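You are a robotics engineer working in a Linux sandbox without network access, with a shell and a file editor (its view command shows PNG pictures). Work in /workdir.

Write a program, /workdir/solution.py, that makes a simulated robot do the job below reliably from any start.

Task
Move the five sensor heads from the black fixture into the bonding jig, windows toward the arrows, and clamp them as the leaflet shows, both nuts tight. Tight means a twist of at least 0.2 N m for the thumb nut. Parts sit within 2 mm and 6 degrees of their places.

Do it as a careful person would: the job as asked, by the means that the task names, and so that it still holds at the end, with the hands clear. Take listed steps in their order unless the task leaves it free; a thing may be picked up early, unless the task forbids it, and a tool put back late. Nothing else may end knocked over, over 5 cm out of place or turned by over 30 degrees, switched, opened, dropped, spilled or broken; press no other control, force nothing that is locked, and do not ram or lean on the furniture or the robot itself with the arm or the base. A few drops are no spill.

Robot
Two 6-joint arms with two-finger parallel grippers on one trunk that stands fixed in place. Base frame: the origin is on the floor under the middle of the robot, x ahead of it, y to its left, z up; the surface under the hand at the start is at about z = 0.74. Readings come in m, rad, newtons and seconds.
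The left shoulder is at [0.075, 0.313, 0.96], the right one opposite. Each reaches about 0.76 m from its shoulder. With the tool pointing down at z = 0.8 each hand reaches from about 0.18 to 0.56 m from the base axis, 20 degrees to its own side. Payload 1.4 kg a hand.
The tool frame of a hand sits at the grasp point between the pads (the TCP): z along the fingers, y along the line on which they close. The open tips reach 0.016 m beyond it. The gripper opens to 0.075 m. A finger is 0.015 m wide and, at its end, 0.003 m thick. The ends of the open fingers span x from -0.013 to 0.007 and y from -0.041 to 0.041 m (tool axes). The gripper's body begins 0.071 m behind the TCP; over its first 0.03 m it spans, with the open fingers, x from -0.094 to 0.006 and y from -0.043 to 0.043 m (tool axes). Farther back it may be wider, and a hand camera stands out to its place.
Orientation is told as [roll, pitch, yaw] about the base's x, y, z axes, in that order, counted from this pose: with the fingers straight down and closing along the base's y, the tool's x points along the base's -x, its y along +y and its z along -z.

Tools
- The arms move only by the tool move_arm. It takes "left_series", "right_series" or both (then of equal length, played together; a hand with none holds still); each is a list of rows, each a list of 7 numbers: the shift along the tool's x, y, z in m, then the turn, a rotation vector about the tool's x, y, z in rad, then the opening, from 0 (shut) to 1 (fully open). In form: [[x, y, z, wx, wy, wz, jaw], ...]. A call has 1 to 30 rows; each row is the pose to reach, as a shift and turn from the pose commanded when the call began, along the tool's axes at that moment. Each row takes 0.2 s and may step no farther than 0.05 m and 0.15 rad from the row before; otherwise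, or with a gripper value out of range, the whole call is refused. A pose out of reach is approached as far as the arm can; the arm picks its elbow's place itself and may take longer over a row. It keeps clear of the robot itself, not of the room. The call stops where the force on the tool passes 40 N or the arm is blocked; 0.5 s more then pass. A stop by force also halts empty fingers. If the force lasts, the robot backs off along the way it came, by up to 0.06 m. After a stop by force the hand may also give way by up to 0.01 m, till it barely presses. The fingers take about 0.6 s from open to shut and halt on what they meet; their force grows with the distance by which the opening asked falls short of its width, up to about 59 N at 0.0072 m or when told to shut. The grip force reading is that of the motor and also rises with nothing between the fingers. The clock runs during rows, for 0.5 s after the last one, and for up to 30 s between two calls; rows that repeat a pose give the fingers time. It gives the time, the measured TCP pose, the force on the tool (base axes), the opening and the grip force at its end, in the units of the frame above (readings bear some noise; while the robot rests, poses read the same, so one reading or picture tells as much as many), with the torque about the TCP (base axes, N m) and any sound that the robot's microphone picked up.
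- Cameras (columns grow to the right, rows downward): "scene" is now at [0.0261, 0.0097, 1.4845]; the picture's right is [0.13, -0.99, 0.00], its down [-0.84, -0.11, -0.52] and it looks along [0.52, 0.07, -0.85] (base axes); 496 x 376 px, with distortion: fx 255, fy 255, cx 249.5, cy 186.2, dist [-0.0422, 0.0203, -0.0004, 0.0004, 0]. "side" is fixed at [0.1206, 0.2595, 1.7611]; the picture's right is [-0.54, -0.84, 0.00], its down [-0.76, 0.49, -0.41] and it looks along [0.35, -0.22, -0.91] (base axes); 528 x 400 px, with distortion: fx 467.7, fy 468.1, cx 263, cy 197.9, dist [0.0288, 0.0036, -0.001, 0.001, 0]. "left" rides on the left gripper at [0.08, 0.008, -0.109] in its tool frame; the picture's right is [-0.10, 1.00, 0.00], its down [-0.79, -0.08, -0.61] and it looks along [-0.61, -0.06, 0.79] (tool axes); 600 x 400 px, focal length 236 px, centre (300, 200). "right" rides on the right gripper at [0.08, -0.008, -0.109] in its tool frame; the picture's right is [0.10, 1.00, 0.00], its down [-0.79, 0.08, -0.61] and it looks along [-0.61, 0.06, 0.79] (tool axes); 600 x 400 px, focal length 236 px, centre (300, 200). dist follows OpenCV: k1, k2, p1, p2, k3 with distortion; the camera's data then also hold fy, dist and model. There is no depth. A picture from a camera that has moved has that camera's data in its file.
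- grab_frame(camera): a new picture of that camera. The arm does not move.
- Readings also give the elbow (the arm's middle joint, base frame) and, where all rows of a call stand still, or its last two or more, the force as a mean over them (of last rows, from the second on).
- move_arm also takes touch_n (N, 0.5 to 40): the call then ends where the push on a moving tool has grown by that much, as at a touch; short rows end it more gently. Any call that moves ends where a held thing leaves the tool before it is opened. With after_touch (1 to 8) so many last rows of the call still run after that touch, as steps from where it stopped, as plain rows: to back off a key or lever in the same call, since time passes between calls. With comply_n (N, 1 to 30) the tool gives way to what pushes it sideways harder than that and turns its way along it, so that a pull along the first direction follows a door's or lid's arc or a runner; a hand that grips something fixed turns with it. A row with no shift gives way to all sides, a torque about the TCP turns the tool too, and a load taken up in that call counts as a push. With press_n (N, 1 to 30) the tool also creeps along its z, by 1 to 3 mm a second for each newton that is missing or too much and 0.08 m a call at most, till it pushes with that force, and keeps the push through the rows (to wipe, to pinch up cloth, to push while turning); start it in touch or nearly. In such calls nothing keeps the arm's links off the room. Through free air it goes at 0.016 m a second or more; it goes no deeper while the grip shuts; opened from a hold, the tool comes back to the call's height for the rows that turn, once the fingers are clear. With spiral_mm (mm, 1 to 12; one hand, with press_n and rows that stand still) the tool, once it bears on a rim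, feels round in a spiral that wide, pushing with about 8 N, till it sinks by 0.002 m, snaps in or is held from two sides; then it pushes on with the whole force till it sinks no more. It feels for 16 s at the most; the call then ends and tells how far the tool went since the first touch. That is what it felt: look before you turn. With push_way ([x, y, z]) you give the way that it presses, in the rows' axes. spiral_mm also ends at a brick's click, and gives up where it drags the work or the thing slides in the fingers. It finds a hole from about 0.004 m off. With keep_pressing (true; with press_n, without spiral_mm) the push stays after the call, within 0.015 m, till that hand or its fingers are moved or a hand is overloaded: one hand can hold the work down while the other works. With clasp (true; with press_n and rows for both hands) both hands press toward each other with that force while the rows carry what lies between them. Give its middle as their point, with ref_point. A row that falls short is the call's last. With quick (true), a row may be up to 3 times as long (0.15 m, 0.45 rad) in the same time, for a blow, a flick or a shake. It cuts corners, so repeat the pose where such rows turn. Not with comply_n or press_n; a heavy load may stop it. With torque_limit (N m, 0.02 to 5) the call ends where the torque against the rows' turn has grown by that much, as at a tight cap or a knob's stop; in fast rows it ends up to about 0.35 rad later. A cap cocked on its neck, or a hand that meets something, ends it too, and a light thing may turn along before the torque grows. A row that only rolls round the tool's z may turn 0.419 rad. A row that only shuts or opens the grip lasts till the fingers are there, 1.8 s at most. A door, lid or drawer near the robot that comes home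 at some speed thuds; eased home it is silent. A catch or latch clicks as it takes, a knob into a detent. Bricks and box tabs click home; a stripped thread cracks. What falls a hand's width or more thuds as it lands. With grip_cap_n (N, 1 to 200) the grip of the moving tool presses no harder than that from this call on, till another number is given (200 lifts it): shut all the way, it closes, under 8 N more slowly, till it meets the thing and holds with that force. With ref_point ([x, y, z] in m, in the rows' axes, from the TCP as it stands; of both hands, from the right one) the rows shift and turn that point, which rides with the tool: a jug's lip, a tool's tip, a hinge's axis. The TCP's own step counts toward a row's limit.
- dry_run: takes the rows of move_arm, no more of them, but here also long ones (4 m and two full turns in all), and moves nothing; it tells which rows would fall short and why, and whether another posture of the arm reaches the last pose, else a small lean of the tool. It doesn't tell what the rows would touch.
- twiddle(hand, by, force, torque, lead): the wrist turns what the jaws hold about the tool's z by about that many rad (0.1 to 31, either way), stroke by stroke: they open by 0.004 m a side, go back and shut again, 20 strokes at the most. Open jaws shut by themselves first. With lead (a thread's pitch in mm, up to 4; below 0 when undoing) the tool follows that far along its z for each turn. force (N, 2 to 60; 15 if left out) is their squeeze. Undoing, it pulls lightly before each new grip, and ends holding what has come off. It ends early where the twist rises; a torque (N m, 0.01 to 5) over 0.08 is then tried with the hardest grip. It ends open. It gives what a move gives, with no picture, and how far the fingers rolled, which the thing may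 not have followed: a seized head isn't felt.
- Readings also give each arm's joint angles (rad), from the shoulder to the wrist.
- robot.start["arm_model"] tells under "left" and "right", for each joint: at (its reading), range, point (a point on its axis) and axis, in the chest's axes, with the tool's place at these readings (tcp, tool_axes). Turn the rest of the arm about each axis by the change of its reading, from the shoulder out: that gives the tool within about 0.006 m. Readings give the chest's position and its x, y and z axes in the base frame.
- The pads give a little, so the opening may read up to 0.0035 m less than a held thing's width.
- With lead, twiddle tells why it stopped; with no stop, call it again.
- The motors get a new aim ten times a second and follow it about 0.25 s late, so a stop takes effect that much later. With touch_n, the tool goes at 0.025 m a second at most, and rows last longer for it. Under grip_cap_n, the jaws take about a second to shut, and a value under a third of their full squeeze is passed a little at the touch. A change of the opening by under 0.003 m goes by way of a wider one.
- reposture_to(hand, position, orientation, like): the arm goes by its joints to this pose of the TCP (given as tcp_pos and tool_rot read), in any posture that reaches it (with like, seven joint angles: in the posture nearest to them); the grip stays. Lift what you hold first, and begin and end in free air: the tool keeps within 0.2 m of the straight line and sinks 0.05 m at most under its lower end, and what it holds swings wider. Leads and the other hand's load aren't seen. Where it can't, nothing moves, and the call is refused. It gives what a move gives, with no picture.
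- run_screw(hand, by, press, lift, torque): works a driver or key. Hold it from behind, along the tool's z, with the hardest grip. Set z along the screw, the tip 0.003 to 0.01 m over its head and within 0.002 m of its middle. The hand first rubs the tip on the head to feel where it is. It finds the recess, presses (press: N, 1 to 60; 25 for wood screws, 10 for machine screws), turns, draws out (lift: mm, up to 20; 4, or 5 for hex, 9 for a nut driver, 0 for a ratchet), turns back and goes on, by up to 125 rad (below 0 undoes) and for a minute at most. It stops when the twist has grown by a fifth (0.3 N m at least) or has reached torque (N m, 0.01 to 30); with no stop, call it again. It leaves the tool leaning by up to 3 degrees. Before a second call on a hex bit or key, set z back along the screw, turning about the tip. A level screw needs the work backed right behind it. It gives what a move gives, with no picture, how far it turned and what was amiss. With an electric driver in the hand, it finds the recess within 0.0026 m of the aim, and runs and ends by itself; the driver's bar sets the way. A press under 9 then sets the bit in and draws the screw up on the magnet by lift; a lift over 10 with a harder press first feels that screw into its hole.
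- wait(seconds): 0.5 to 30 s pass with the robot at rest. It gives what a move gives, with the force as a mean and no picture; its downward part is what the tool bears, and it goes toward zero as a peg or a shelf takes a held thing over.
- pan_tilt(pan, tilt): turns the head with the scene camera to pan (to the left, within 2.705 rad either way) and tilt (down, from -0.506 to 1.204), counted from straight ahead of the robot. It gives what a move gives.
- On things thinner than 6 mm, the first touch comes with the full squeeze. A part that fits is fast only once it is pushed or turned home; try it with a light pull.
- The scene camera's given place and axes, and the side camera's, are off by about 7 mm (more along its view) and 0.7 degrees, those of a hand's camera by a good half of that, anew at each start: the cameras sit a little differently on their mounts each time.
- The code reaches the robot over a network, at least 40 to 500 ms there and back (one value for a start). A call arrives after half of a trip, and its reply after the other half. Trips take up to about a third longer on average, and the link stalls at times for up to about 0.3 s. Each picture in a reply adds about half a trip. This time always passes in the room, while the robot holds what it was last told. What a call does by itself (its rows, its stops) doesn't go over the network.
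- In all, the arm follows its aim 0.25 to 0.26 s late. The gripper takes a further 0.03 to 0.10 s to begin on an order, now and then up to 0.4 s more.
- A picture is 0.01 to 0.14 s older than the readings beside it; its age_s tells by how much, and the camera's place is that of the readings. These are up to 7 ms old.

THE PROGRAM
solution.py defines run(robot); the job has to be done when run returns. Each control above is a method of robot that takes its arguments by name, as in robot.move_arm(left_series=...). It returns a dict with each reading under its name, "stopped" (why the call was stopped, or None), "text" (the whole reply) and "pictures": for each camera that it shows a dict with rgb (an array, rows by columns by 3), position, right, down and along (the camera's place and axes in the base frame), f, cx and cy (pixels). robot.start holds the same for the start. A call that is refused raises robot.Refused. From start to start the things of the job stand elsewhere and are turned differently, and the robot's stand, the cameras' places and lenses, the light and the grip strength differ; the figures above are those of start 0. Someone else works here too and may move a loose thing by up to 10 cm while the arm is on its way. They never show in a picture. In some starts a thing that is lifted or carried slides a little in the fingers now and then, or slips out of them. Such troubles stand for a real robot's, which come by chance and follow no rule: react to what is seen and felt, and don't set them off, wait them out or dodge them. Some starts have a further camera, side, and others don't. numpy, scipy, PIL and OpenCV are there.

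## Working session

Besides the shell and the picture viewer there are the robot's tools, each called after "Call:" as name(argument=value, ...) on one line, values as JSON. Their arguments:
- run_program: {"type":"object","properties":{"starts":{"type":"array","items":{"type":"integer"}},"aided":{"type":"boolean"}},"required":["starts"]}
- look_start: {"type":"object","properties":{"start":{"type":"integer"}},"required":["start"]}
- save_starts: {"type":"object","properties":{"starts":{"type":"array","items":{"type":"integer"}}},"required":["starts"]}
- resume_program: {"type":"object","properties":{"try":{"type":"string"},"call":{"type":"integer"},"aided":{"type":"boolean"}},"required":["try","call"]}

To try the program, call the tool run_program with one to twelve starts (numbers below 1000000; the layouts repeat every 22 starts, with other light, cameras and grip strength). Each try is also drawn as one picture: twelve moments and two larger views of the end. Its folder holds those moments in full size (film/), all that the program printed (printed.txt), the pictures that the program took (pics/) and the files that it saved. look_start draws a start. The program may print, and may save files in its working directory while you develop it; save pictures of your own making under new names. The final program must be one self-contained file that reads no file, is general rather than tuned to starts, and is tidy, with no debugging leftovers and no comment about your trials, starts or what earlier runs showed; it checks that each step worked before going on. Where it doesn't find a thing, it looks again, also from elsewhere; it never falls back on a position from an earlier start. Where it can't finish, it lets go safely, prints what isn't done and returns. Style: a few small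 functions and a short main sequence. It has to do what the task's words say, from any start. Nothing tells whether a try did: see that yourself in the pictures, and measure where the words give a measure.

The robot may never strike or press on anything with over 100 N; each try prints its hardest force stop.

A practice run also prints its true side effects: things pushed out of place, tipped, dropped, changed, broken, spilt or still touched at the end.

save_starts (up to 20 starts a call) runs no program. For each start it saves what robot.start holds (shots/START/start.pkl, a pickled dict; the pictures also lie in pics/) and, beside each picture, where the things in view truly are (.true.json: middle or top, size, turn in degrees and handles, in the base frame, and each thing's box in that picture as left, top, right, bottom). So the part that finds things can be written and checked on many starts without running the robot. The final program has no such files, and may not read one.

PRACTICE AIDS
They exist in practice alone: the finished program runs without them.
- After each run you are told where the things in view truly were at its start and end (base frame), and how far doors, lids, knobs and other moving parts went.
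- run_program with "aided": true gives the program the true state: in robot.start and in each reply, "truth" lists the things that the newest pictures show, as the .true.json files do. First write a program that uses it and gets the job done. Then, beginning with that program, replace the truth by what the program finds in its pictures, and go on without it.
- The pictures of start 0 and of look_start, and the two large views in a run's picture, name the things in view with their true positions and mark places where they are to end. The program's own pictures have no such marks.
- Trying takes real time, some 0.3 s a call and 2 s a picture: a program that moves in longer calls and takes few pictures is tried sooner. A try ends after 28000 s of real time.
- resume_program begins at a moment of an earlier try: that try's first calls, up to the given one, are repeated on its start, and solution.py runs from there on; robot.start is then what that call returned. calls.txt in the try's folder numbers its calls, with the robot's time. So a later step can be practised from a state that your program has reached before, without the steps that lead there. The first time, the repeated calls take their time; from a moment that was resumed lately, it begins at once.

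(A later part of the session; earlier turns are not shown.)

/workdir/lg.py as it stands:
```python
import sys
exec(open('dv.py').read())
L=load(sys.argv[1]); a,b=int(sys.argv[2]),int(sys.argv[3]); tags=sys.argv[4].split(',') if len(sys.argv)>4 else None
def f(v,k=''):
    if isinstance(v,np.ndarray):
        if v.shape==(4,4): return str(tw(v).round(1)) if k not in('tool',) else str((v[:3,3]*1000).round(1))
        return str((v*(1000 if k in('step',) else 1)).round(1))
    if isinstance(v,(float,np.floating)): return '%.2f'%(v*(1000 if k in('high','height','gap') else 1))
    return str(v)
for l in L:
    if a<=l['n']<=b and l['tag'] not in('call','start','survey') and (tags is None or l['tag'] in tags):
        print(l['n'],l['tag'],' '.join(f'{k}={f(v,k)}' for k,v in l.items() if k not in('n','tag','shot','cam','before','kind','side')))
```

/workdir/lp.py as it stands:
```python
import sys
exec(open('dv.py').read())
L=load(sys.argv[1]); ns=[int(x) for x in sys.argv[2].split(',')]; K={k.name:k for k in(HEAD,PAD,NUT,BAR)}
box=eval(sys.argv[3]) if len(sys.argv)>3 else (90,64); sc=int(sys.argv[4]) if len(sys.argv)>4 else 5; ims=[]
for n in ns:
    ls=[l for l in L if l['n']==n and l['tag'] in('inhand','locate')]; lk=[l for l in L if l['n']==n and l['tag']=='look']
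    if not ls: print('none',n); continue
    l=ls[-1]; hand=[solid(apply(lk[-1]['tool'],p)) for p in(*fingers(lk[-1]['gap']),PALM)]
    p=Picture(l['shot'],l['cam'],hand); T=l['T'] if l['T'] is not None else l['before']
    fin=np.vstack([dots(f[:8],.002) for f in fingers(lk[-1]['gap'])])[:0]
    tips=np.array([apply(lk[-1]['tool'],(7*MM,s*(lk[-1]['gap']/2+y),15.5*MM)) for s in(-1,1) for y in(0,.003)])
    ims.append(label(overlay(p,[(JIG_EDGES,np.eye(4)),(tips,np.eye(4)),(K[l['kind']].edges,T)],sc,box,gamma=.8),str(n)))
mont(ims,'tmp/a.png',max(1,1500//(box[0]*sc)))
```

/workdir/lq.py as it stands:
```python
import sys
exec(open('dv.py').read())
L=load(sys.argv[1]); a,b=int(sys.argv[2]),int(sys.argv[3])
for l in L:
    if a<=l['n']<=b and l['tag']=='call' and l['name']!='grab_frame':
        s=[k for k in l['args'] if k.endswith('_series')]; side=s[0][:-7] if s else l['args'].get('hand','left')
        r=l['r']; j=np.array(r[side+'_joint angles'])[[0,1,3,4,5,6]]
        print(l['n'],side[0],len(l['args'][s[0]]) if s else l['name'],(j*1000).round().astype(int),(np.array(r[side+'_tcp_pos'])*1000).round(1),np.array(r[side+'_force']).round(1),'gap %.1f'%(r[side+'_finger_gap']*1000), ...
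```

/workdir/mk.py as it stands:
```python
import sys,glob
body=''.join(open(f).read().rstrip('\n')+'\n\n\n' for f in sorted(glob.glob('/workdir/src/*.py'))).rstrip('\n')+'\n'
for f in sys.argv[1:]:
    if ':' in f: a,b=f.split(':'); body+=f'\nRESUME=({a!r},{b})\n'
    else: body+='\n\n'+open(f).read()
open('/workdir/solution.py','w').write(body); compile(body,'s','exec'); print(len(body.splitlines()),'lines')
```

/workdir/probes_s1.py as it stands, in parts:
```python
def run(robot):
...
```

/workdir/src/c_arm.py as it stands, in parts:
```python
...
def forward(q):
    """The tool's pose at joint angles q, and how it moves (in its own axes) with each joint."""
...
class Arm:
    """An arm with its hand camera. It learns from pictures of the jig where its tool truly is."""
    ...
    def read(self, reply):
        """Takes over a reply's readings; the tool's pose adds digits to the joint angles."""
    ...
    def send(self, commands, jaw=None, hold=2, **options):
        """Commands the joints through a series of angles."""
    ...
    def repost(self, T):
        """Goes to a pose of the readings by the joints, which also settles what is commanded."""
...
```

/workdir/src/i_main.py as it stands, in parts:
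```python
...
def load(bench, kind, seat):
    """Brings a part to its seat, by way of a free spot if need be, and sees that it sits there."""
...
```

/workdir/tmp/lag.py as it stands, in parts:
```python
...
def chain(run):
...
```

```bash
cd /workdir && cat > tmp/o1.py <<'E'
import pickle,numpy as np,itertools
np.set_printoptions(precision=1,suppress=True,linewidth=200)
for run in('027_start0','027_start15'):
    out=pickle.load(open(f'runs/{run}/out.pkl','rb'))
    for (r,name),g in itertools.groupby(out,key=lambda o:o[:2]):
        g=list(g)
        if name=='tap': print(run[4:],r,name,np.array([o[3][1]*r*1000 for o in g]))
        else: print(run[4:],r,name.ljust(6),'miss mm',np.array([(o[3][1]-o[2])*r*1000 for o in g]),'J3',np.array([o[3][2]*1000 for o in g]),'others',np.abs([o[3][[0,3,4,5]] for o in g]).max(0)*1000)
E
python3 tmp/o1.py
```

```text
start0 0.4 ramp   miss mm [-0.2 -1.4 -0.5 -2.  -1.  -0.1] J3 [-1.2 -1.7 -1.6 -0.4 -0.8 -1.7] others [3.  6.9 0.7 3.7]
start0 0.4 step   miss mm [-8.1 -3.4 -6.9 -4.4 -6.5 -6.6] J3 [-1.6 -0.1 -1.  -1.1 -0.2 -0.6] others [2.3 1.6 0.9 1.5]
start0 0.4 two    miss mm [-4.3 -4.3 -4.2 -3.3 -4.5 -7.1] J3 [-0.  -0.1 -0.3 -1.5 -1.7  0.3] others [2.1 2.3 0.7 0.5]
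start0 0.4 three  miss mm [-3.1 -1.6 -3.5 -3.8 -3.9 -3.4] J3 [ 0.2 -1.7 -0.5 -1.  -1.8 -2. ] others [2.7 3.4 0.6 0.9]
start0 0.4 dither miss mm [-0.7 -3.6 -0.9  0.2 -1.9 -1.7] J3 [-1.2  0.2 -1.2 -1.4 -0.4 -1. ] others [2.6 2.  0.6 0.9]
start0 0.4 pull   miss mm [-3.  -2.9 -0.6 -5.7 -1.1  0.2] J3 [-0.6  0.1 -0.3  0.1 -1.6 -1.2] others [1.7 2.6 0.7 0.7]
start0 0.4 tap [-0.3  0.   0.   0.1 -0.2  0.2 -0.3 -0.1 -0.  -0.  -0.   0.3 -0.1 -0.  -0.   0.5  0.   1.4]
start0 0.5 ramp   miss mm [-1.2  1.7 -3.4 -1.9  0.9 -2.1] J3 [-1.3 -2.2 -0.2 -0.9 -2.  -4.5] others [3.5 1.9 2.  0.6]
start0 0.5 step   miss mm [-1.1 -1.9 -7.5  1.1 -0.7 -6.2] J3 [-1.7 -1.2  0.6 -1.4 -1.5 -1.4] others [2.2 2.9 1.9 1.2]
start0 0.5 two    miss mm [-2.7 -6.4 -2.6 -1.9 -5.1 -1.2] J3 [-1.3  0.3 -0.8 -1.3 -1.4 -1.8] others [1.6 2.  1.8 0.3]
start0 0.5 three  miss mm [ 0.4 -5.5 -3.3  1.1 -0.  -4.8] J3 [ 0.2  0.2  0.4 -3.3 -1.7 -0. ] others [2.4 2.6 1.1 1.5]
start0 0.5 dither miss mm [ 2.8  3.   1.  -0.3  2.7  3.8] J3 [-4.  -3.1 -1.1 -1.5 -0.8 -3.4] others [4.1 3.4 0.5 1.5]
start0 0.5 pull   miss mm [-4.9 -4.7 -1.5  5.   1.2 -2.1] J3 [-0.9 -1.1 -2.4 -1.5 -1.1 -1.8] others [2.  2.9 1.5 1. ]
start0 0.5 tap [-0.7  0.  -0.1  0.1  0.8 -0.2 -0.1 -0.6  0.1  0.8 -0.7  0.   0.2 -0.2 -0.   0.1  2.2  0.8]
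start0 0.58 ramp   miss mm [-2.   1.2  0.6  3.   4.8  3.3] J3 [-3.4 -2.2  0.9 -2.6  0.2 -3.3] others [2.4 6.9 0.5 1. ]
start0 0.58 step   miss mm [ -6.1  -9.5  -7.4 -12.4  -0.1   1.4] J3 [-2.3 -1.2  0.6  0.  -1.1 -0.9] others [0.8 2.7 0.8 0.7]
start0 0.58 two    miss mm [ 2.1 -3.1  2.8  0.3 -3.8 -1.3] J3 [-1.4 -1.  -1.5 -2.3 -1.  -0.1] others [2.3 2.  1.2 0.5]
start0 0.58 three  miss mm [-0.8 -0.4 -0.8 -4.5 -8.5 -0.2] J3 [ 0.3 -1.4 -1.1 -0.   1.7 -3.8] others [2.5 3.2 2.1 0.8]
start0 0.58 dither miss mm [-1.7 -2.2  0.3 -2.5 -1.5 -6.4] J3 [ 1.9 -0.3 -1.9  0.9 -0.5  1.8] others [2.7 2.5 1.9 1.9]
start0 0.58 pull   miss mm [ -7.7  -7.7  -3.7  -3.6  -9.5 -11.7] J3 [-0.1 -1.6 -1.4 -4.1 -2.2  0.2] others [2.1 3.5 1.7 0.9]
start0 0.58 tap [-0.1 -0.1 -0.5 -0.   0.7 -0.1 -0.5  0.3  0.4 -0.4  1.3  2.6  5.5  0.5 -0.7  1.1  6.   7. ]
start15 0.4 ramp   miss mm [-0.5 -0.3 -0.1 -0.6 -1.6 -1.4] J3 [3.2 2.2 2.  3.6 3.  1.6] others [3.1 3.1 3.4 1.3]
start15 0.4 step   miss mm [-3.8 -6.8 -5.9 -7.6 -8.6 -6.6] J3 [0.8 2.  1.8 2.5 1.7 1.9] others [1.9 2.1 2.4 1.4]
start15 0.4 two    miss mm [-4.5 -6.9 -3.9 -7.  -7.7 -4.8] J3 [1.6 1.7 1.6 2.6 3.1 2.6] others [1.8 2.  2.3 1.2]
start15 0.4 three  miss mm [-3.5 -5.1 -1.9 -2.4 -1.8 -5.3] J3 [2.  2.2 1.  2.2 2.1 2.4] others [3.2 3.  1.6 1.2]
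start15 0.4 dither miss mm [-1.2 -0.4 -3.6 -3.2 -2.8 -3.9] J3 [1.1 0.5 1.5 1.8 1.9 2.2] others [2.3 1.8 1.  1.2]
start15 0.4 pull   miss mm [-1.9 -6.6 -6.4 -5.6 -4.5 -3.7] J3 [0.5 0.5 1.1 0.3 1.5 2.2] others [2.  1.8 0.9 1.1]
start15 0.4 tap [-0.2 -0.1  0.  -0.1 -0.   0.2 -0.3  0.1  0.   0.1 -0.1  0.2 -0.2 -0.   0.   0.1 -0.2  0.3]
start15 0.5 ramp   miss mm [-0.8 -3.1 -2.1 -1.  -1.9 -0.3] J3 [ 2.1  3.2  1.8  2.3  1.4 -1.6] others [2.7 3.  0.3 1.4]
start15 0.5 step   miss mm [-2.7  0.9 -4.  -3.1  1.5  1. ] J3 [1.6 1.4 2.2 1.1 2.5 3.4] others [1.7 3.5 0.9 0.7]
start15 0.5 two    miss mm [ 0.1  0.4 -1.4 -2.7 -0.2  1.4] J3 [1.4 3.1 1.9 2.4 3.7 3. ] others [1.3 4.7 1.1 1.7]
start15 0.5 three  miss mm [-1.4 -1.8  0.3 -3.9 -3.4  0. ] J3 [ 1.3 -0.4  1.4  2.   2.9  3.9] others [1.7 3.6 1.8 1. ]
start15 0.5 dither miss mm [-0.2 -1.   2.5 -0.9 -2.7 -0.9] J3 [1.4 2.1 2.4 2.2 2.1 2.4] others [3.5 2.  1.8 0.5]
start15 0.5 pull   miss mm [-7.4 -4.5 -4.6 -6.3 -1.9 -5.4] J3 [1.5 1.8 2.2 2.1 2.5 1.7] others [2.8 1.7 0.5 1.3]
start15 0.5 tap [-0.2 -0.   0.   0.1 -0.1  0.2  0.1 -0.  -0.   0.1  0.4 -0.2  0.6  0.1  1.7  0.5  0.2  2.5]
start15 0.58 ramp   miss mm [ 2.7  1.9 -0.5  1.1 -2.5  0.2] J3 [3.5 1.2 3.  6.9 3.7 4. ] others [2.  6.6 1.6 1. ]
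start15 0.58 step   miss mm [-6.9 -1.1 -9.3 -1.   3.1  1.2] J3 [  3.    2.9   3.    0.3 -11.4   1.6] others [1.4 3.3 1.2 0.6]
start15 0.58 two    miss mm [-4.1 -5.8 -3.7  3.2 -1.2 -0.4] J3 [3.7 1.3 2.9 3.4 1.4 2.9] others [1.8 3.3 1.2 0.9]
start15 0.58 three  miss mm [-0.4 -4.7  1.1 -0.2 -4.1 -3.4] J3 [4.8 1.6 3.3 4.  3.4 3.4] others [1.3 3.8 1.6 0.5]
start15 0.58 dither miss mm [-3.9  1.  -1.8  2.4 -3.6  2.2] J3 [ 5.3  1.7  2.5 -6.7  2.6  2.1] others [1.8 4.  0.9 0.8]
start15 0.58 pull   miss mm [ -4.5  -3.8  -1.5 -10.9 -11.9  -7.5] J3 [2.  1.9 1.8 5.  1.  0.1] others [1.3 1.7 0.7 0.6]
start15 0.58 tap [-0.5  0.1  0.   0.2  0.1  0.  -0.2 -0.3  0.2  0.2 -0.1  1.1  0.3  0.5  0.1  0.1  0.1 -0.1]
```

```bash
cd /workdir && cat runs/026_start15/printed.txt | head -20; python3 lg.py 026_start15 0 1400 plan,early,skip,seated | cut -c1-190; cat runs/026_start1/printed.txt | head; python3 lg.py 026_start1 0 200 plan,early,skip,depth,shut,held | cut -c1-190
```

```text
TROUBLE 108 the left hand does not come to its aim
TROUBLE 187 the right hand does not come to its aim
TROUBLE 308 the right hand does not come to its aim
TROUBLE 442 the sensor head does not go into its seat
TROUBLE 608 the fingers do not come down beside the sensor head
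TROUBLE 1055 the right hand does not come to its aim
TROUBLE 1285 the thumb nut is not where it was
TROUBLE 1304 the thumb nut is not where it was
TROUBLE 1324 the thumb nut is not where it was
TROUBLE 1338 the thumb nut is not where it was
TROUBLE 1358 the thumb nut is not where it was
TROUBLE 1375 the thumb nut is not where it was
Traceback (most recent call last):
  File "solution.py", line 1294, in run
    try: _run(Spy(robot))
         ~~~~^^^^^^^^^^^^
  File "solution.py", line 1251, in run
    persist(bench, load, kind, seat)
    ~~~~~~~^^^^^^^^^^^^^^^^^^^^^^^^^
  File "solution.py", line 1236, in persist
38 early what=thumb nut at=[106.5 -35.9 -12.   -0.   -0.  179. ] now=4.13 later=4.14
43 early what=thumb nut at=[ 159.3 -313.3  -12.    -0.     0.   177.5] now=2.91 later=2.91
49 plan what=sensor head at=[ 19.7 207.3  22.2   0.   -0.  -89.8] arm=left grip=y0 l30 r0 a0 to=[  0.  -72.    3.8   0.    0.    0. ] cost=1.04
119 plan what=sensor head at=[-185.1  -38.2  -12.     0.     0.   -43. ] arm=right grip=y0 l20 r0 a0 to=[  0.  -72.    3.8   0.    0.    0. ] cost=0.45
198 plan what=sensor head at=[-187.1  -83.2  -12.    -0.     0.    44.7] arm=right grip=y0 l20 r0 a0 to=[  0.  -72.    3.8   0.    0.    0. ] cost=0.21
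319 plan what=sensor head at=[-188.5  -84.2  -12.    -0.     0.    45.2] arm=right grip=y0 l20 r0 a0 to=[  0.  -72.    3.8   0.    0.    0. ] cost=0.26
453 plan what=sensor head at=[-187.3  -83.4  -12.    -0.     0.    44.3] arm=right grip=y0 l20 r0 a0 to=[  0.  -72.    3.8   0.    0.    0. ] cost=0.24
501 seated what=sensor head miss=[-0.   0.  -0.4] turn=-0.02
506 plan what=sensor head at=[ 19.6 246.4  22.2   0.   -0.  -89.9] arm=left grip=y0 l25 r0 a0 to=[  0.  -36.    3.8   0.    0.    0. ] cost=0.59
577 seated what=sensor head miss=[-0.1 -0.1 -0.5] turn=-2.40
582 plan what=sensor head at=[ 19.7 285.8  22.2   0.   -0.  -90.6] arm=left grip=y0 l20 r0 a0 to=[0.  0.  3.8 0.  0.  0. ] cost=0.40
614 plan what=sensor head at=[ 19.9 285.6  22.2   0.   -0.  -90. ] arm=left grip=y0 l20 r0 a0 to=[0.  0.  3.8 0.  0.  0. ] cost=0.39
660 seated what=sensor head miss=[ 0.2 -0.  -0.6] turn=-1.88
665 plan what=sensor head at=[ 20.5 325.8  22.2   0.   -0.  -89.5] arm=left grip=y0 l15 r0 a0 to=[ 0.  36.   3.8  0.   0.   0. ] cost=0.59
739 seated what=sensor head miss=[ 0.4  0.  -0.7] turn=-1.55
744 plan what=sensor head at=[ 20.5 365.2  22.2   0.   -0.  -89.5] arm=left grip=y0 l15 r8 a0 to=[ 0.  72.   3.8  0.   0.   0. ] cost=1.55
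790 seated what=sensor head miss=[-0.   0.  -0.6] turn=-2.38
796 plan what=pressure pad at=[-137.4  -60.   -12.    -0.     0.  -165.5] arm=right grip=y0 l25 r0 a0 to=[  0.  -72.    9.8   0.    0.    0. ] cost=0.31
847 seated what=pressure pad miss=[-0.5 -0.7  0.1] turn=-0.32
853 plan what=pressure pad at=[-147.8 -166.8  -12.     0.    -0.   -61.6] arm=left grip=y0 l25 r0 a0 to=[  0.  -36.    9.8   0.    0.    0. ] cost=0.28
925 seated what=pressure pad miss=[-0.2  0.5 -0.1] turn=-0.11
931 plan what=pressure pad at=[-134.6 -310.6  -12.     0.     0.  -126.5] arm=right grip=y0 l35 r0 a0 to=[0.  0.  9.8 0.  0.  0. ] cost=1.58
1066 plan what=pressure pad at=[-156.4  -46.9  -12.    -0.    -0.    43.3] arm=left grip=y0 l20 r0 a0 to=[0.  0.  9.8 0.  0.  0. ] cost=0.32
1103 seated what=pressure pad miss=[-0.5  0.4 -0.1] turn=-0.06
1108 plan what=pressure pad at=[   1.  -411.7   -8.    -0.    -0.  -173.4] arm=right grip=y0 l20 r-8 a0 to=[-160.  -40.  -12.    0.    0.    0.] cost=1.17
1132 plan what=pressure pad at=[-161.1  -36.5  -12.     0.     0.  -178.4] arm=left grip=y0 l20 r0 a0 to=[ 0.  36.   9.8  0.   0.   0. ] cost=0.11
1164 seated what=pressure pad miss=[-0.3 -0.1 -0.1] turn=-0.07
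1169 plan what=pressure pad at=[-108.5 -492.7  -12.    -0.    -0.   139.3] arm=right grip=y0 l20 r0 a0 to=[-160.  -40.  -12.    0.    0.    0.] cost=0.11
1189 plan what=pressure pad at=[-160.2  -39.3  -12.     0.     0.  -179.5] arm=left grip=y0 l20 r0 a0 to=[ 0.  72.   9.8  0.   0.   0. ] cost=0.10
1222 seated what=pressure pad miss=[-0.4 -0.  -0. ] turn=-0.02
1228 plan what=clamp bar at=[-122.6  183.2  -12.    -0.     0.    55.2] arm=left grip=y0 l20 r0 a-36 to=[  0.    0.   20.8  -0.   -0.  -90. ] cost=1.30
1269 seated what=clamp bar miss=[ 0.3  0.7 -0.7] turn=0.13
1275 plan what=thumb nut at=[107.  -35.9 -12.   -0.    0.  179.6] arm=left grip=y0 l45 r0 a2 to=[-190.  -40.  -12.    0.    0.  -45.] cost=4.14
1292 plan what=thumb nut at=[106.7 -35.9 -12.   -0.   -0.  177.3] arm=left grip=y0 l45 r0 a2 to=[-190.  -40.  -12.    0.    0.  -45.] cost=4.14
1311 plan what=thumb nut at=[ 106.7  -35.8  -12.     0.    -0.  -178.4] arm=left grip=y0 l45 r0 a2 to=[-190.  -40.  -12.    0.    0.  -45.] cost=4.16
1331 plan what=thumb nut at=[ 106.9  -35.8  -12.     0.     0.  -172.7] arm=left grip=y0 l45 r0 a2 to=[-190.  -40.  -12.    0.    0.  -45.] cost=4.15
1345 plan what=thumb nut at=[ 106.9  -36.1  -12.     0.    -0.  -178.8] arm=left grip=y0 l45 r0 a2 to=[-190.  -40.  -12.    0.    0.  -45.] cost=4.16
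1365 plan what=thumb nut at=[106.9 -35.9 -12.   -0.    0.  177.6] arm=left grip=y0 l45 r0 a2 to=[-190.  -40.  -12.    0.    0.  -45.] cost=4.14
TROUBLE 49 the fingers did not shut on the pressure pad
TROUBLE 60 the pressure pad is not where it was
TROUBLE 82 the fingers did not shut on the pressure pad
TROUBLE 108 the pressure pad is not where it was
TROUBLE 132 the pressure pad is not where it was
TROUBLE 155 the pressure pad is not where it was
):
  File "solution.py", line 1294, in run
    try: _run(Spy(robot))
         ~~~~^^^^^^^^^^^^
38 early what=thumb nut at=[ 109.8 -127.2  -12.    -0.    -0.    90.6] now=2.15 later=2.15
40 early what=pressure pad at=[154.  -29.7 -12.    0.   -0.  -79.7] now=10.75 later=30.00
47 depth high=1.33 miss=[ 2.5 -1.2 -1.3  1.9  1.3  0.5]
48 shut gap=25.20 force=25.20
56 early what=thumb nut at=[ 109.9 -127.2  -12.     0.    -0.    89.7] now=2.16 later=2.16
58 early what=pressure pad at=[153.8 -27.3 -12.    0.   -0.  -79.9] now=10.97 later=30.00
67 early what=thumb nut at=[ 110.2 -126.9  -12.    -0.    -0.    91. ] now=2.19 later=2.19
72 early what=pressure pad at=[154.4  26.7 -12.    0.   -0.  -83.2] now=12.34 later=30.00
81 depth high=-0.22 miss=[ 0.7  0.3 -1.4  0.1  0.6  1.8]
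82 shut gap=22.10 force=0.00
89 early what=thumb nut at=[ 109.8 -127.2  -12.     0.    -0.    88.9] now=2.15 later=2.15
94 early what=pressure pad at=[155.8  22.9 -12.    0.   -0.  -87. ] now=12.62 later=30.00
103 depth high=9.44 miss=[11.2  4.3 -0.5 -1.6  1.9  0.8]
115 early what=thumb nut at=[ 109.7 -127.5  -12.     0.    -0.    89. ] now=2.14 later=2.14
120 early what=pressure pad at=[155.8  23.  -12.    0.   -0.  -87.4] now=12.58 later=30.00
130 depth high=2.53 miss=[ 3.5  1.2 -0.8  0.3  1.8  1.7]
139 early what=thumb nut at=[ 109.7 -127.4  -12.     0.     0.  -179.4] now=2.14 later=2.14
144 early what=pressure pad at=[155.6  23.1 -12.    0.   -0.  -87.2] now=12.53 later=30.00
```

```bash
cd /workdir && python3 lg.py 026_start15 60 108 line,inhand,gauge,contact,held | cut -c1-150; python3 lq.py 026_start15 80 108 | cut -c1-70
```

```text
62 line off=1.21 step=[ 0.   0.   0.  -2.3  3.1 11. ] height=11.96
65 line off=0.64 step=[ 0.  -0.   0.  -1.1 -2.6  2. ] height=11.81
69 held miss=[ 1.4 -0.1 -0.1 -0.5 -0.5 -0.1] fixed=True
73 inhand T=[  0.9 -77.4  18.6  -1.2  -2.7  -1. ] share=0.90 moved=[ 0.2 -0.   0.1 -0.1 -1.5  0.1]
73 line off=7.37 step=[16.2 -0.   0.   8.8 10.4 -2.3] height=12.59
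76 inhand T=[  3.9 -71.9  19.5  -1.7  -1.9   0. ] share=0.90 moved=[ 0.1  0.   0.  -0.1 -1.3  0.2]
76 line off=1.53 step=[ 0.  -0.   0.   3.2 -4.7  5.2] height=13.56
79 inhand T=[  5.4 -71.3  22.8  -1.5  -2.8  -0.2] share=0.85 moved=[ 0.2 -0.   0.1 -0.1 -2.   0.1]
79 line off=0.75 step=[ 0.  -0.   0.   3.5  1.1 -0.6] height=16.85
81 inhand T=[ -1.3 -66.6   5.5  -0.2  -0.4  -0.1] share=0.88 moved=[ 0.1 -0.   0.  -0.1 -1.2  0.1]
81 gauge high=-0.39 miss=[-1.3  0.9 -0.3 -0.2 -0.4 -0.1]
83 inhand T=[ -1.5 -66.8  10.7  -0.5  -2.   -0.1] share=0.79 moved=[ 0.2 -0.   0.1 -0.  -1.2  0.1]
83 line off=19.62 step=[ -2.    0.    0.  -23.6  10.3  -7.2] height=4.78
86 inhand T=[ -0.2 -73.9   9.6  -1.9  -2.   -0.2] share=0.88 moved=[ 0.1 -0.   0.1 -0.  -0.7  0. ]
86 line off=4.89 step=[ 0.7  0.   0.  -2.2 -6.7  0.3] height=3.64
89 inhand T=[  1.6 -74.3  10.6  -2.   -2.6  -0.1] share=0.88 moved=[ 0.1 -0.   0.1 -0.  -0.8  0.1]
89 line off=3.97 step=[ 1.2 -0.   0.   4.  -0.9  0.4] height=4.63
92 inhand T=[  2.5 -75.2  12.9  -2.1  -2.9  -0.1] share=0.85 moved=[ 0.1 -0.   0.1 -0.  -0.9  0.1]
92 line off=5.03 step=[ 1.5 -0.   0.   5.6 -0.8  0.3] height=6.97
95 inhand T=[  3.1 -75.5  14.1  -2.2  -2.8  -0.1] share=0.87 moved=[ 0.1  0.   0.1 -0.  -0.8  0.1]
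95 line off=5.57 step=[ 1.  -0.   0.   6.8 -1.7  0.5] height=8.17
98 inhand T=[  1.9 -74.3  11.8  -1.9  -2.8  -0.1] share=0.83 moved=[ 0.1 -0.   0.1 -0.  -1.   0. ]
98 line off=3.05 step=[ 1.6 -0.   0.   3.1  1.4 -0. ] height=5.81
101 inhand T=[  1.6 -74.   11.9  -1.9  -2.6  -0.1] share=0.85 moved=[ 0.1 -0.   0.1 -0.  -0.9  0. ]
101 line off=2.23 step=[ 1.1  0.   0.   1.3 -0.1 -0. ] height=5.97
104 inhand T=[  4.2 -75.9  17.1  -2.2  -2.9  -0.1] share=0.85 moved=[ 0.1 -0.   0.1 -0.  -0.7  0. ]
104 line off=5.40 step=[ 0.  -0.   0.   7.3 -3.   0.2] height=11.11
107 inhand T=[  0.6 -72.7  13.   -1.5  -2.3  -0.1] share=0.87 moved=[ 0.1 -0.   0.1 -0.  -0.8  0. ]
107 line off=4.72 step=[ 0.8  0.   0.  -7.   1.5 -0.2] height=7.02
80 l 8 [ 625 1141  876  661 1831  618] [543.2 -26.1 786.4] [-0.6  0.2 
82 l 6 [ 625 1121  887  660 1831  618] [543.8 -27.  794.7] [ 7.5 -5.  
84 l 2 [ 630 1122  894  625 1819  625] [545.6 -34.2 793.5] [ 6.2 -4.4 
85 l 2 [ 632 1121  899  628 1819  625] [544.  -33.9 793.3] [-1.7  1.3 
87 l 2 [ 630 1121  897  623 1829  625] [546.3 -33.6 794.5] [ 1.   0.2 
88 l 2 [ 630 1121  895  623 1824  625] [546.3 -33.7 794.4] [ 0.8 -0.5 
90 l 2 [ 630 1121  897  623 1826  625] [546.4 -33.6 794.5] [-2.1  1.4 
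91 l 2 [ 630 1119  892  625 1822  625] [546.4 -34.5 795.9] [-4.1  3.9 
93 l 2 [ 628 1121  888  634 1822  625] [546.4 -33.1 796.7] [-3.7  2.4 
94 l 2 [ 628 1121  887  628 1822  625] [547.7 -34.3 797.4] [-0.4 -0.5 
96 l 2 [ 627 1121  887  639 1824  625] [546.1 -32.1 796.7] [-1.9  1.8 
97 l 2 [ 628 1121  894  627 1824  625] [546.8 -32.9 795.2] [ 1.8 -0.6 
99 l 2 [ 627 1121  894  634 1824  625] [545.8 -31.1 794.6] [-2.5  2.  
100 l 2 [ 628 1121  892  628 1824  625] [546.5 -33.  795.3] [-1.1  0.7
102 l 2 [ 627 1119  880  635 1824  625] [548.8 -33.6 799.9] [-6.1  4.4
103 l 2 [ 627 1121  876  635 1824  625] [549.5 -33.9 799.9] [ 3.5 -2.6
105 l 2 [ 627 1121  876  646 1827  625] [547.9 -32.3 799.2] [ 1.8 -1.9
106 l 2 [ 628 1121  887  642 1827  625] [545.5 -31.8 795.9] [ 1.  -0.6
108 l 2 [ 627 1121  888  635 1824  625] [546.8 -31.6 796.4] [-1.6  1.1
```

```bash
cd /workdir && python3 lg.py 026_start15 130 187 line,gauge,contact,held | cut -c1-150; python3 lq.py 026_start15 160 187 | cut -c1-70
```

```text
131 held miss=[-1.4  0.1  0.6  0.2  0.2  0.3] fixed=True
135 line off=7.70 step=[  0.    0.    0.  -17.  -34.8  -7.9] height=17.20
138 line off=1.29 step=[ 0.   0.   0.  -6.   2.4  3.2] height=14.66
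141 line off=2.25 step=[ 0.  -0.   0.  11.8 -3.9 -3. ] height=22.89
144 line off=1.02 step=[ 0.  -0.   0.   4.7  1.   3.8] height=27.92
146 gauge high=-0.51 miss=[-2.  -0.9 -0.4  1.6  0.1  0.5]
148 line off=14.98 step=[  0.    0.    0.  -11.2  23.8   1.8] height=0.31
151 line off=4.54 step=[ 0.   0.   0.  -5.9  3.2  2.2] height=0.18
154 line off=1.10 step=[ 0.   0.   0.   0.1  1.6 -1.2] height=-0.95
156 contact high=3.36 miss=[ 2.5  1.9  3.4  1.  -1.2 -0. ]
158 line off=9.08 step=[ 0.  -0.   0.  12.7 -0.4 -1.7] height=12.89
160 line off=0.92 step=[ 0.   0.   0.  -1.3  0.5 -0.3] height=12.37
162 contact high=3.31 miss=[-1.1  0.1  3.3  0.6 -0.6 -0. ]
164 line off=2.71 step=[ 0.   0.   0.   0.8  4.5 -1.3] height=12.71
167 line off=2.16 step=[ 0.   0.   0.  -2.8  1.7 -2.7] height=11.64
170 line off=1.61 step=[ 0.  -0.   0.   2.   0.9 -0.7] height=11.97
172 line off=3.24 step=[ 0.   0.   0.  -4.6  1.  -0.4] height=11.63
175 line off=6.96 step=[ 0.  -0.   0.   9.   4.9  0.5] height=16.51
178 line off=3.81 step=[ 0.   0.   0.  -5.2  1.8 -0.1] height=14.64
181 line off=3.92 step=[ 0.   0.   0.  -5.6  0.9 -0.8] height=14.54
183 line off=4.94 step=[ 0.   0.   0.  -7.   1.1 -0.4] height=10.99
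186 line off=2.55 step=[ 0.  -0.   0.   3.3  1.2 -0.5] height=11.58
161 r 8 [ 557 1129  866  752 1747  555] [543.1  -7.4 788.5] [-0.6 -0.8
163 r 6 [ 555 1114  843  763 1749  553] [548.9  -4.8 803.9] [ 8.3  5. 
165 r 2 [ 555 1115  852  761 1756  553] [547.9  -6.3 801.2] [1.6 0.3 0
166 r 2 [ 555 1114  852  761 1751  553] [547.9  -5.8 801.5] [ 0.8 -0.4
168 r 2 [ 555 1115  850  761 1751  552] [548.2  -6.  801.5] [ 1.8  1. 
169 r 2 [ 557 1115  848  757 1752  552] [548.8  -4.3 801.7] [5.5 4.4 0
171 r 2 [ 555 1112  855  761 1752  552] [547.4  -6.3 801.4] [-4.1 -2.8
173 r 2 [ 557 1117  857  750 1756  552] [548.2  -5.8 798.5] [ 7.   4.8
174 r 2 [ 555 1112  841  757 1749  552] [551.1  -3.5 806.4] [-4.1 -2.9
176 r 2 [ 555 1112  841  771 1756  552] [548.5  -5.9 805. ] [-4.7 -2.7
177 r 2 [ 555 1115  840  771 1751  552] [548.2  -5.6 803.9] [4.2 2.9 1
179 r 2 [ 555 1114  841  771 1752  552] [547.9  -5.6 803.9] [2.1 1.5 0
180 r 2 [ 555 1114  841  770 1752  552] [548.   -5.9 803.8] [1.3 0.6 0
182 r 2 [ 553 1115  852  764 1751  552] [547.3  -7.1 800.5] [2.9 2.2 0
184 r 2 [ 557 1114  853  759 1752  552] [547.1  -5.5 801.1] [ 1.7  0.3
185 r 2 [ 555 1114  855  752 1752  552] [548.7  -5.4 801.5] [-1.2 -0.6
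187 r 2 [ 557 1110  848  756 1752  552] [550.   -4.2 805. ] [-6.6 -3.9
```

```bash
cd /workdir && cat > tmp/lag3.py <<'E'
import sys
exec(open('tmp/lag.py').read())
a,b=int(sys.argv[2]),int(sys.argv[3])
for o in chain(sys.argv[1]):
    if a<=o['n']<=b:
        R=o['rows']; print(o['n'],o['side'][0],len(R),'q',(o['q']*1000).round().astype(int),'dq',((o['q']-o['q0'])*1000).round().astype(int),'row0-q0',((R[0]-o['q0'])*1000).round().astype(int),'last-q',((R[-1]-o['q'])*1000).round().astype(int))
E
python3 tmp/lag3.py 026_start15 80 108; python3 tmp/lag3.py 026_start15 161 187
```

```text
80 l 8 q [-625 1141  876  661 -260 -618] dq [ 0 26 16 -2  0  0] row0-q0 [ 1 38 22  0 -2  1] last-q [ 1 45  6  2 -2  1]
82 l 6 q [-625 1121  887  660 -260 -618] dq [  0 -20  11  -1   0   0] row0-q0 [ 1 -1  6  2 -2  1] last-q [  1 -39  -5   3  -2   1]
84 l 2 q [-630 1122  894  625 -248 -625] dq [ -5   1   7 -35  12  -7] row0-q0 [-20  -6  -5 -61  40 -29] last-q [  2  -7 -12  11  -4   0]
85 l 2 q [-632 1121  899  628 -248 -625] dq [-2 -1  5  3  0  0] row0-q0 [  0  -8 -21  34  -2   0] last-q [  2  -7 -26   8  -2   0]
87 l 2 q [-630 1121  897  623 -258 -625] dq [  2   0  -2  -5 -10   0] row0-q0 [  3  -5 -30 -28 -36   0] last-q [  1  -5 -28   3   1   0]
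88 l 2 q [-630 1121  895  623 -253 -625] dq [ 0  0 -2  0  5  0] row0-q0 [  1  -5 -26  25  28  -1] last-q [  1  -5 -24   3  -4  -1]
90 l 2 q [-630 1121  897  623 -255 -625] dq [ 0  0  2  0 -2  0] row0-q0 [ -1  -6 -23  29 -23  -1] last-q [ -1  -6 -25   4   0  -1]
91 l 2 q [-630 1119  892  625 -251 -625] dq [ 0 -2 -5  2  4  0] row0-q0 [ -1  -5 -26  33  24  -1] last-q [ -1  -3 -21   2  -4  -1]
93 l 2 q [-628 1121  888  634 -251 -625] dq [ 2  2 -4  9  0  0] row0-q0 [ 17  -2 -17  37  -2   0] last-q [  0  -4 -13  -3  -2   0]
94 l 2 q [-628 1121  887  628 -251 -625] dq [ 0  0 -1 -6  0  0] row0-q0 [  0  -5  -8 -27  -2  -1] last-q [ 0 -5 -7  3 -2 -1]
96 l 2 q [-627 1121  887  639 -253 -625] dq [ 1  0  0 11 -2  0] row0-q0 [  0  -5  -6  36 -24  -1] last-q [-1 -5 -6 -4 -2 -1]
97 l 2 q [-628 1121  894  627 -253 -625] dq [ -1   0   7 -12   0   0] row0-q0 [ -2  -5  -6 -27  -2  -1] last-q [ -1  -5 -13   8  -2  -1]
99 l 2 q [-627 1121  894  634 -253 -625] dq [1 0 0 7 0 0] row0-q0 [ 17  -5 -20  27  21  -1] last-q [  1  -5 -20  -4  -1  -1]
100 l 2 q [-628 1121  892  628 -253 -625] dq [-1  0 -2 -6  0  0] row0-q0 [  0  -5 -20 -24  -2  -1] last-q [  1  -5 -18   2  -2  -1]
102 l 2 q [-627 1119  880  635 -253 -625] dq [  1  -2 -12   7   0   0] row0-q0 [  3  -5 -17  20  -3   0] last-q [ 2 -3 -5 -6 -3  0]
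103 l 2 q [-627 1121  876  635 -253 -625] dq [ 0  2 -4  0  0  0] row0-q0 [  1  -1   8 -25  -3  -1] last-q [ 1 -3 12 -6 -3 -1]
105 l 2 q [-627 1121  876  646 -256 -625] dq [ 0  0  0 11 -3  0] row0-q0 [  0  -6  17  27 -26  -1] last-q [ 0 -6 17 -4 -2 -1]
106 l 2 q [-628 1121  887  642 -256 -625] dq [-1  0 11 -4  0  0] row0-q0 [  0  -6  17 -24  -2  -1] last-q [ 1 -6  6  0 -2 -1]
108 l 2 q [-627 1121  888  635 -253 -625] dq [ 1  0  1 -7  3  0] row0-q0 [  3  -5  -5 -29  24   0] last-q [ 2 -5 -6  0 -3  0]
161 r 8 q [ 557 1129  866  752  176  555] dq [ 2 22  4 -4  0  2] row0-q0 [ 2 31 -5  0 -1 -1] last-q [ 0 40 -9  4 -1 -3]
163 r 6 q [ 555 1114  843  763  178  553] dq [ -2 -15 -23  11   2  -2] row0-q0 [ 0 -3 -9  4 -1 -3] last-q [  2 -41  14  -7  -3  -1]
165 r 2 q [ 555 1115  852  761  185  553] dq [ 0  1  9 -2  7  0] row0-q0 [ 2 -6 14 -7 34 -1] last-q [ 2 -7  5 -5 -5 -1]
166 r 2 q [ 555 1114  852  761  180  553] dq [ 0 -1  0  0 -5  0] row0-q0 [  1  -7  -4  -2 -25  -1] last-q [ 1 -6 -4 -2  0 -1]
168 r 2 q [ 555 1115  850  761  180  552] dq [ 0  1 -2  0  0 -1] row0-q0 [  2  -5  -4 -28  27 -24] last-q [ 2 -6 -2 -3 -1 -1]
169 r 2 q [ 557 1115  848  757  181  552] dq [ 2  0 -2 -4  1  0] row0-q0 [  2  -7  -1 -32  -2  -1] last-q [ 0 -7  1  1 -3 -1]
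171 r 2 q [ 555 1112  855  761  181  552] dq [-2 -3  7  4  0  0] row0-q0 [-2 -8  3 30 -3 -2] last-q [ 0 -5 -4 -2 -3 -2]
173 r 2 q [ 557 1117  857  750  185  552] dq [  2   5   2 -11   4   0] row0-q0 [  1  -2 -11 -34  27  -2] last-q [ -1  -7 -13   6  -5  -2]
174 r 2 q [ 555 1112  841  757  178  552] dq [ -2  -5 -16   7  -7   0] row0-q0 [ -2 -12 -15  35 -23  -1] last-q [ 0 -7  1 -1  2 -1]
176 r 2 q [ 555 1112  841  771  185  552] dq [ 0  0  0 14  7  0] row0-q0 [ 1 -1 18 39 30 -2] last-q [ 1 -1 18 -5 -5 -2]
177 r 2 q [ 555 1115  840  771  180  552] dq [ 0  3 -1  0 -5  0] row0-q0 [  1  -2  18 -31 -19  -1] last-q [ 1 -5 19 -5  0 -1]
179 r 2 q [ 555 1114  841  771  181  552] dq [ 0 -1  1  0  1  0] row0-q0 [  2  -7  20 -34  24  -2] last-q [ 2 -6 19 -5 -1 -2]
180 r 2 q [ 555 1114  841  770  181  552] dq [ 0  0  0 -1  0  0] row0-q0 [  1  -6  18 -37  -3  -1] last-q [ 1 -6 18 -4 -3 -1]
182 r 2 q [ 553 1115  852  764  180  552] dq [-2  1 11 -6 -1  0] row0-q0 [  2  -6  17 -40  -3  -2] last-q [ 4 -7  6  1 -2 -2]
184 r 2 q [ 557 1114  853  759  181  552] dq [ 4 -1  1 -5  1  0] row0-q0 [  6  -8  -4 -42  24  -1] last-q [ 2 -7 -5 -3 -2 -1]
185 r 2 q [ 555 1114  855  752  181  552] dq [-2  0  2 -7  0  0] row0-q0 [ -2  -5  -7 -37  -2  -1] last-q [ 0 -5 -9  4 -2 -1]
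187 r 2 q [ 557 1110  848  756  181  552] dq [ 2 -4 -7  4  0  0] row0-q0 [  1  -5 -11  27  25  -1] last-q [-1 -1 -4  0  0 -1]
```

```bash
cd /workdir && cat > probes_s2.py <<'E'
def run(robot):
    arm=Arm(robot,'left'); out=[]
    def go(name,rows,hold=0):
        q0=arm.q.copy(); arm.send(home+np.array(rows)*1e-3,hold=hold); out.append((j3,name,arm.q-home,robot.last['left_force']))
    Z=np.zeros(6); E=np.eye(6)
    for j3 in(.75,.88,1.1):
        q=np.array([.6,1.08-(j3-.88)*.55,j3,.65-(j3-.88)*.45,-.25,-.6]); arm.repost(arm.base@forward(q)[0]); home=arm.command.copy()
        for k in range(6): go('still',[Z,Z])
        for k in range(12): go('J4',[E[3]*32*(1,-1)[k//2%2],Z])
        for k in range(4): go('still',[Z,Z])
        for k in range(8): go('J5',[E[4]*32*(1,-1)[k//2%2],Z])
        for v in[*range(0,41,5),*range(30,-41,-5),-30,-20,-10,0]: go('J3',[E[2]*v]*2)
        for k in range(8): go('J2',[E[1]*v*(1,-1)[k%2] for v in(30,37,44,51)],2)
    pickle.dump(out,open('out.pkl','wb'))
E
python3 mk.py probes_s2.py harness.py
```

```text
1312 lines
```

Call:
run_program(starts=[15], aided=true)

```text
start 15: the program ran to its end; ended at 227 s after 201 calls; force stops 0; side effects: none; picture: runs/028_start15/film.png
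truly, at the start (base frame, m): sensor head middle [0.57, 0.413, 0.779], turned -90.0 degrees; pressure pad middle [0.44, -0.444, 0.745], turned 139.0 degrees; sensor head middle [0.57, 0.374, 0.779], turned -90.0 degrees; pressure pad middle [0.549, -0.364, 0.749], turned 7.0 degrees; sensor head middle [0.57, 0.335, 0.779], turned -90.0 degrees; pressure pad middle [0.416, -0.26, 0.745], turned 54.0 degrees; sensor head middle [0.57, 0.296, 0.779], turned -90.0 degrees; pressure pad middle [0.402, -0.117, 0.745], turned 119.0 degrees; sensor head middle [0.57, 0.257, 0.779], turned -90.0 degrees; pressure pad middle [0.413, -0.01, 0.745], turned -166.0 degrees; clamp bar middle [0.428, 0.233, 0.745], turned 55.0 degrees; thumb nut middle [0.658, 0.014, 0.747], turned 16.0 degrees; thumb nut middle [0.707, -0.264, 0.747], turned 114.0 degrees; kitting tray middle [0.555, -0.255, 0.744], turned -90.0 degrees
truly, at the end (base frame, m): sensor head middle [0.57, 0.413, 0.779], turned -90.0 degrees; pressure pad middle [0.44, -0.444, 0.745], turned 139.0 degrees; sensor head middle [0.57, 0.374, 0.779], turned -90.0 degrees; pressure pad middle [0.549, -0.364, 0.749], turned 7.0 degrees; sensor head middle [0.57, 0.335, 0.779], turned -90.0 degrees; pressure pad middle [0.416, -0.26, 0.745], turned 54.0 degrees; sensor head middle [0.57, 0.296, 0.779], turned -90.0 degrees; pressure pad middle [0.402, -0.117, 0.745], turned 119.0 degrees; sensor head middle [0.57, 0.257, 0.779], turned -90.0 degrees; pressure pad middle [0.413, -0.01, 0.745], turned -166.0 degrees; clamp bar middle [0.428, 0.233, 0.745], turned 55.0 degrees; thumb nut middle [0.658, 0.014, 0.747], turned 16.0 degrees; thumb nut middle [0.707, -0.264, 0.747], turned 114.0 degrees; kitting tray middle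 [0.555, -0.255, 0.744], turned -90.0 degrees
```

```bash
cd /workdir && cat > tmp/o2.py <<'E'
import pickle,numpy as np,itertools,sys
np.set_printoptions(precision=1,suppress=True,linewidth=220)
for run in sys.argv[1:]:
    out=pickle.load(open(f'runs/{run}/out.pkl','rb'))
    for (r,name),g in itertools.groupby(out,key=lambda o:o[:2]):
        g=list(g); I=lambda j:np.array([o[2][j]*1000 for o in g]).round().astype(int)
        print(r,name,'J3',I(2),'F',np.array([o[3][0]*.82+o[3][1]*.56 for o in g]).round().astype(int), *([name,I(int(name[1])-1)] if name in('J4','J2') else []))
E
python3 tmp/o2.py 028_start15
```

```text
0.75 still J3 [28 28 28 27 27 27] F [-8 -8 -9 -8 -8 -8]
0.75 J4 J3 [ 7  7  9 -1 -5  0 -4 -5 -3 -5 -6 -1] F [ -3  -2  -7  -6   0 -10   1   3  -1   2   3   6] J4 [14 14 -1 -6  9 12  1  2  5 14  0 -5]
0.75 still J3 [18 18 18 18] F [-2 -3 -2 -3]
0.75 J5 J3 [14 16 14 14 16 15 14 14] F [-3 -5 -3 -1 -8 -2  2 -3]
0.75 J3 J3 [ 14  15   9  14   7   4  23  34  38  38  41  34  -5  -4   0   4   2   1   4   5  -9 -19 -20 -31 -20  -1  -3   4] F [ -3 -10   5  -1  -6   4  -2   1   2  -1  -8  -8  -7  -7   5  -7   0   2  -8  -7  -1 -10  -4  -2   6   0   2   0]
0.75 J2 J3 [ 7 16 21 13 13 11 13  6] F [-3  9 -2 -2 -6  1 -2  0] J2 [ 21 -28   7  -9  22  -6  22 -11]
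0.88 still J3 [-12 -11 -11 -11 -11 -11] F [11 11 11 11 10  9]
0.88 J4 J3 [-9 10 17 14 12 14 10 10 12 12  8  8] F [10 11  4 -4  5  0  6  8  5  1  0  3] J4 [ 11   5 -16  -9   4   3  -2 -13   3   3  -1 -11]
0.88 still J3 [8 8 8 8] F [3 3 4 3]
0.88 J5 J3 [ 8  7  7  6 -2 -2 -2  8] F [-2  0  1 -5  5  2  2 11]
0.88 J3 J3 [ 10  13  11  15  14  28  28  29  29  31  31  31  24  26  26   0   3  -7 -11 -14 -21 -21 -35 -35 -37 -37 -20  -9] F [11 -1 11  2  7  2  9  4  6 -3  1 -5  7 -2 -4  3 -6 -5  3 -5 -4 -5 -2 -1  3  9  6  9]
0.88 J2 J3 [10  7  8 -2 24  8 10  8] F [-8  2 -7  9 -5  1  0  3] J2 [ 23  -8  21 -13  18 -13  14  -6]
1.1 still J3 [-16 -16 -14 -14 -14 -14] F [10 10  9  9 10 10]
1.1 J4 J3 [-11  -4  -4  -4  -4  -4  -4  -4  -4  -4  -4  -4] F [ 9  2  5  5  6 -1  6  3  2 -1  3  8] J4 [11  8  5  2 11 11  1  1  4 13 -1 -3]
1.1 still J3 [-4 -4 -4 -4] F [8 9 8 7]
1.1 J5 J3 [-3 -4 -4 -2 -4 -4 -4 -4] F [1 4 7 0 7 1 5 4]
1.1 J3 J3 [ -4  -4  -2   3  14  14  24  29  29  29  29  29  21  21  10  10  10  10   7  -4  -6 -14 -16 -29 -29 -30 -27  -2] F [ 5 10  8  6  5  4  6  9  5  1  1  0  3 -2  0  1  3  0 -2 -3  4 -3  1 -3 -1  6  7 -1]
1.1 J2 J3 [-3  3  7  3  7  3  7  4] F [-2  7 -4  4 -3  7 -3  1] J2 [ 27 -15  21 -11  21 -16  20  -3]
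```

```bash
cd /workdir && python3 lg.py 026_start15 1275 1304 locate,line,look | cut -c1-150; python3 lq.py 026_start15 1276 1285 | cut -c1-70; python3 lp.py 026_start15 1280,1283,1285,1304,1324,1338 '(110,80)' 4; cp tmp/a.png tmp/b.png;  python3 lg.py 026_start1 40 49 locate,line,look | cut -c1-150; python3 lq.py 026_start1 41 52 | cut -c1-90; python3 lp.py 026_start1 45,47,49,60,81,103 '(110,80)' 4; python3 -c "
import cv2,numpy as np
a,b=cv2.imread('tmp/a.png'),cv2.imread('tmp/b.png'); cv2.imwrite('tmp/a.png',np.vstack([b,a]))"
```

```text
1275 look tool=[ 44.4  -7.8 105. ] gap=75.10 fixed=True share=0.94 count=92
1275 locate T=[107.  -35.9 -12.   -0.    0.  179.6] share=0.96
1277 look tool=[109.  -37.3  30.7] gap=35.10 fixed=False share=0.00 count=0
1277 locate T=[105.8 -35.1 -12.   -0.   -0.  -17.9] share=0.66
1277 line off=1.96 step=[ 0.  -0.   0.  13.8  3.6 -0.4] height=22.41
1280 look tool=[105.1 -36.3  28.6] gap=35.10 fixed=False share=0.00 count=0
1280 locate T=[110.2 -35.9 -12.   -0.    0.  -21.2] share=0.78
1280 line off=4.87 step=[  0.    0.    0.  -33.8  -7.6   5.6] height=20.29
1283 look tool=[112.8 -37.4  34.2] gap=35.10 fixed=False share=0.00 count=0
1283 locate T=[110.4 -34.6 -12.   -0.   -0.  -17.5] share=0.66
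1283 line off=0.95 step=[ 0.  -0.   0.   6.3 -0.4  0.1] height=25.89
1285 look tool=[105.4 -37.5   6.9] gap=35.10 fixed=False share=0.00 count=0
1285 locate T=[110.4 -34.6 -12.    0.    0.  -16. ] share=0
1292 look tool=[ 41.4  -6.8 104.7] gap=75.10 fixed=True share=0.96 count=98
1292 locate T=[106.7 -35.9 -12.   -0.   -0.  177.3] share=0.84
1294 look tool=[109.9 -37.5  33.6] gap=35.10 fixed=False share=0.00 count=0
1294 locate T=[106.4 -35.9 -12.    0.    0.  -19.8] share=0.73
1294 line off=1.58 step=[ 0.  -0.   0.   8.4  6.4 -0.9] height=25.38
1296 look tool=[109.  -37.4  35.8] gap=35.10 fixed=False share=0.00 count=0
1296 locate T=[104.3 -34.8 -12.    0.   -0.  -16.9] share=0.65
1296 line off=1.99 step=[ 0.  -0.   0.  13.6  4.2  0.6] height=27.51
1299 look tool=[106.9 -37.3  35. ] gap=35.10 fixed=False share=0.00 count=0
1299 locate T=[109.7 -37.  -12.   -0.   -0.  -17.7] share=0.71
1299 line off=4.58 step=[  0.    0.    0.  -31.9  -2.4   4.7] height=26.76
1302 look tool=[112.4 -40.4  39.1] gap=35.10 fixed=False share=0.00 count=0
1302 locate T=[109.1 -37.4 -12.   -0.   -0.  -21.8] share=0.65
1302 line off=0.50 step=[ 0.  -0.   0.   3.1 -0.6  1.5] height=30.86
1304 look tool=[101.6 -33.3   3.7] gap=35.10 fixed=False share=0.36 count=4
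1304 locate T=[109.1 -37.4 -12.    0.    0.  -18.9] share=0
1276 l 13 [ 476 1215  871  197 1696  199] [655.3   6.  794.1] [ 1.5 -0
1278 l 2 [ 476 1211  874  206 1695  199] [653.5   6.9 793.6] [ 1.5 -1.
1279 l 2 [ 476 1211  874  215 1691  199] [652.    7.  792.3] [-2.1  1.
1281 l 2 [ 478 1211  874  176 1705  194] [659.2   5.4 798.5] [-0.2  0.
1282 l 2 [ 475 1211  876  175 1696  194] [659.6   6.  798.4] [-2.8  1.
1284 l 8 [ 480 1258  871  171 1698  194] [652.1   5.9 770.4] [-8.1  4.
40 look tool=[ 69.3 -56.1  96.1] gap=75.00 fixed=True share=0.92 count=158
40 locate T=[154.  -29.7 -12.    0.   -0.  -79.7] share=1.00
42 look tool=[146.  -29.9  29.1] gap=36.10 fixed=False share=0.00 count=0
42 locate T=[158.4 -28.7 -12.    0.   -0.  -80.2] share=0.87
42 line off=4.45 step=[  0.    0.    0.  -30.7  18.2  21.4] height=20.39
45 look tool=[152.7 -27.4  36.3] gap=36.10 fixed=False share=0.00 count=0
45 locate T=[159.3 -26.9 -12.    0.    0.  -79.2] share=0.64
45 line off=0.95 step=[  0.    0.    0.   -5.3   0.9 -11.3] height=27.57
47 look tool=[146.4 -31.2  10.1] gap=36.10 fixed=False share=1.00 count=16
47 locate T=[156.7 -29.2 -12.    0.    0.  -81.3] share=0.72
49 look tool=[147.2 -31.8  11.4] gap=25.20 fixed=False share=0.00 count=0
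49 locate T=[169.3 -23.7 -12.    0.    0.  -82.9] share=0.54
41 r 14 [ 405 1358  661  201 1623  164] [694.6 -29.1 783.5] [0.6 0.4 2.6] gap 36.1 
43 r 2 [ 405 1356  661  178 1635  185] [699.5 -28.3 788.8] [2.3 1.3 0.2] gap 36.1 
44 r 2 [ 407 1356  661  162 1635  185] [701.4 -26.8 791.3] [-3.2 -1.2 -0.7] gap 36.1 
46 r 8 [ 405 1395  663  161 1634  185] [695.3 -30.2 764.7] [-8.9 -4.   2.6] gap 36.1 
48 r 5 [ 405 1393  661  162 1634  185] [696.  -30.7 766.3] [5.2 2.9 0.3] gap 25.2 
50 r 5 [ 405 1393  661  162 1634  185] [695.8 -30.5 766.3] [ 0.5  0.6 -0.5] gap 34.2 
51 r 17 [-248  656 1346  571 1520   30] [ 567.4 -418.8  895.1] [ 7.4 -2.5 -0.6] gap 34.2 
52 r 17 [-1117   162  1712  1232  1552  -169] [ 178.6 -553.2  962.9] [ 0.9 -2.2  0.9] gap 
```

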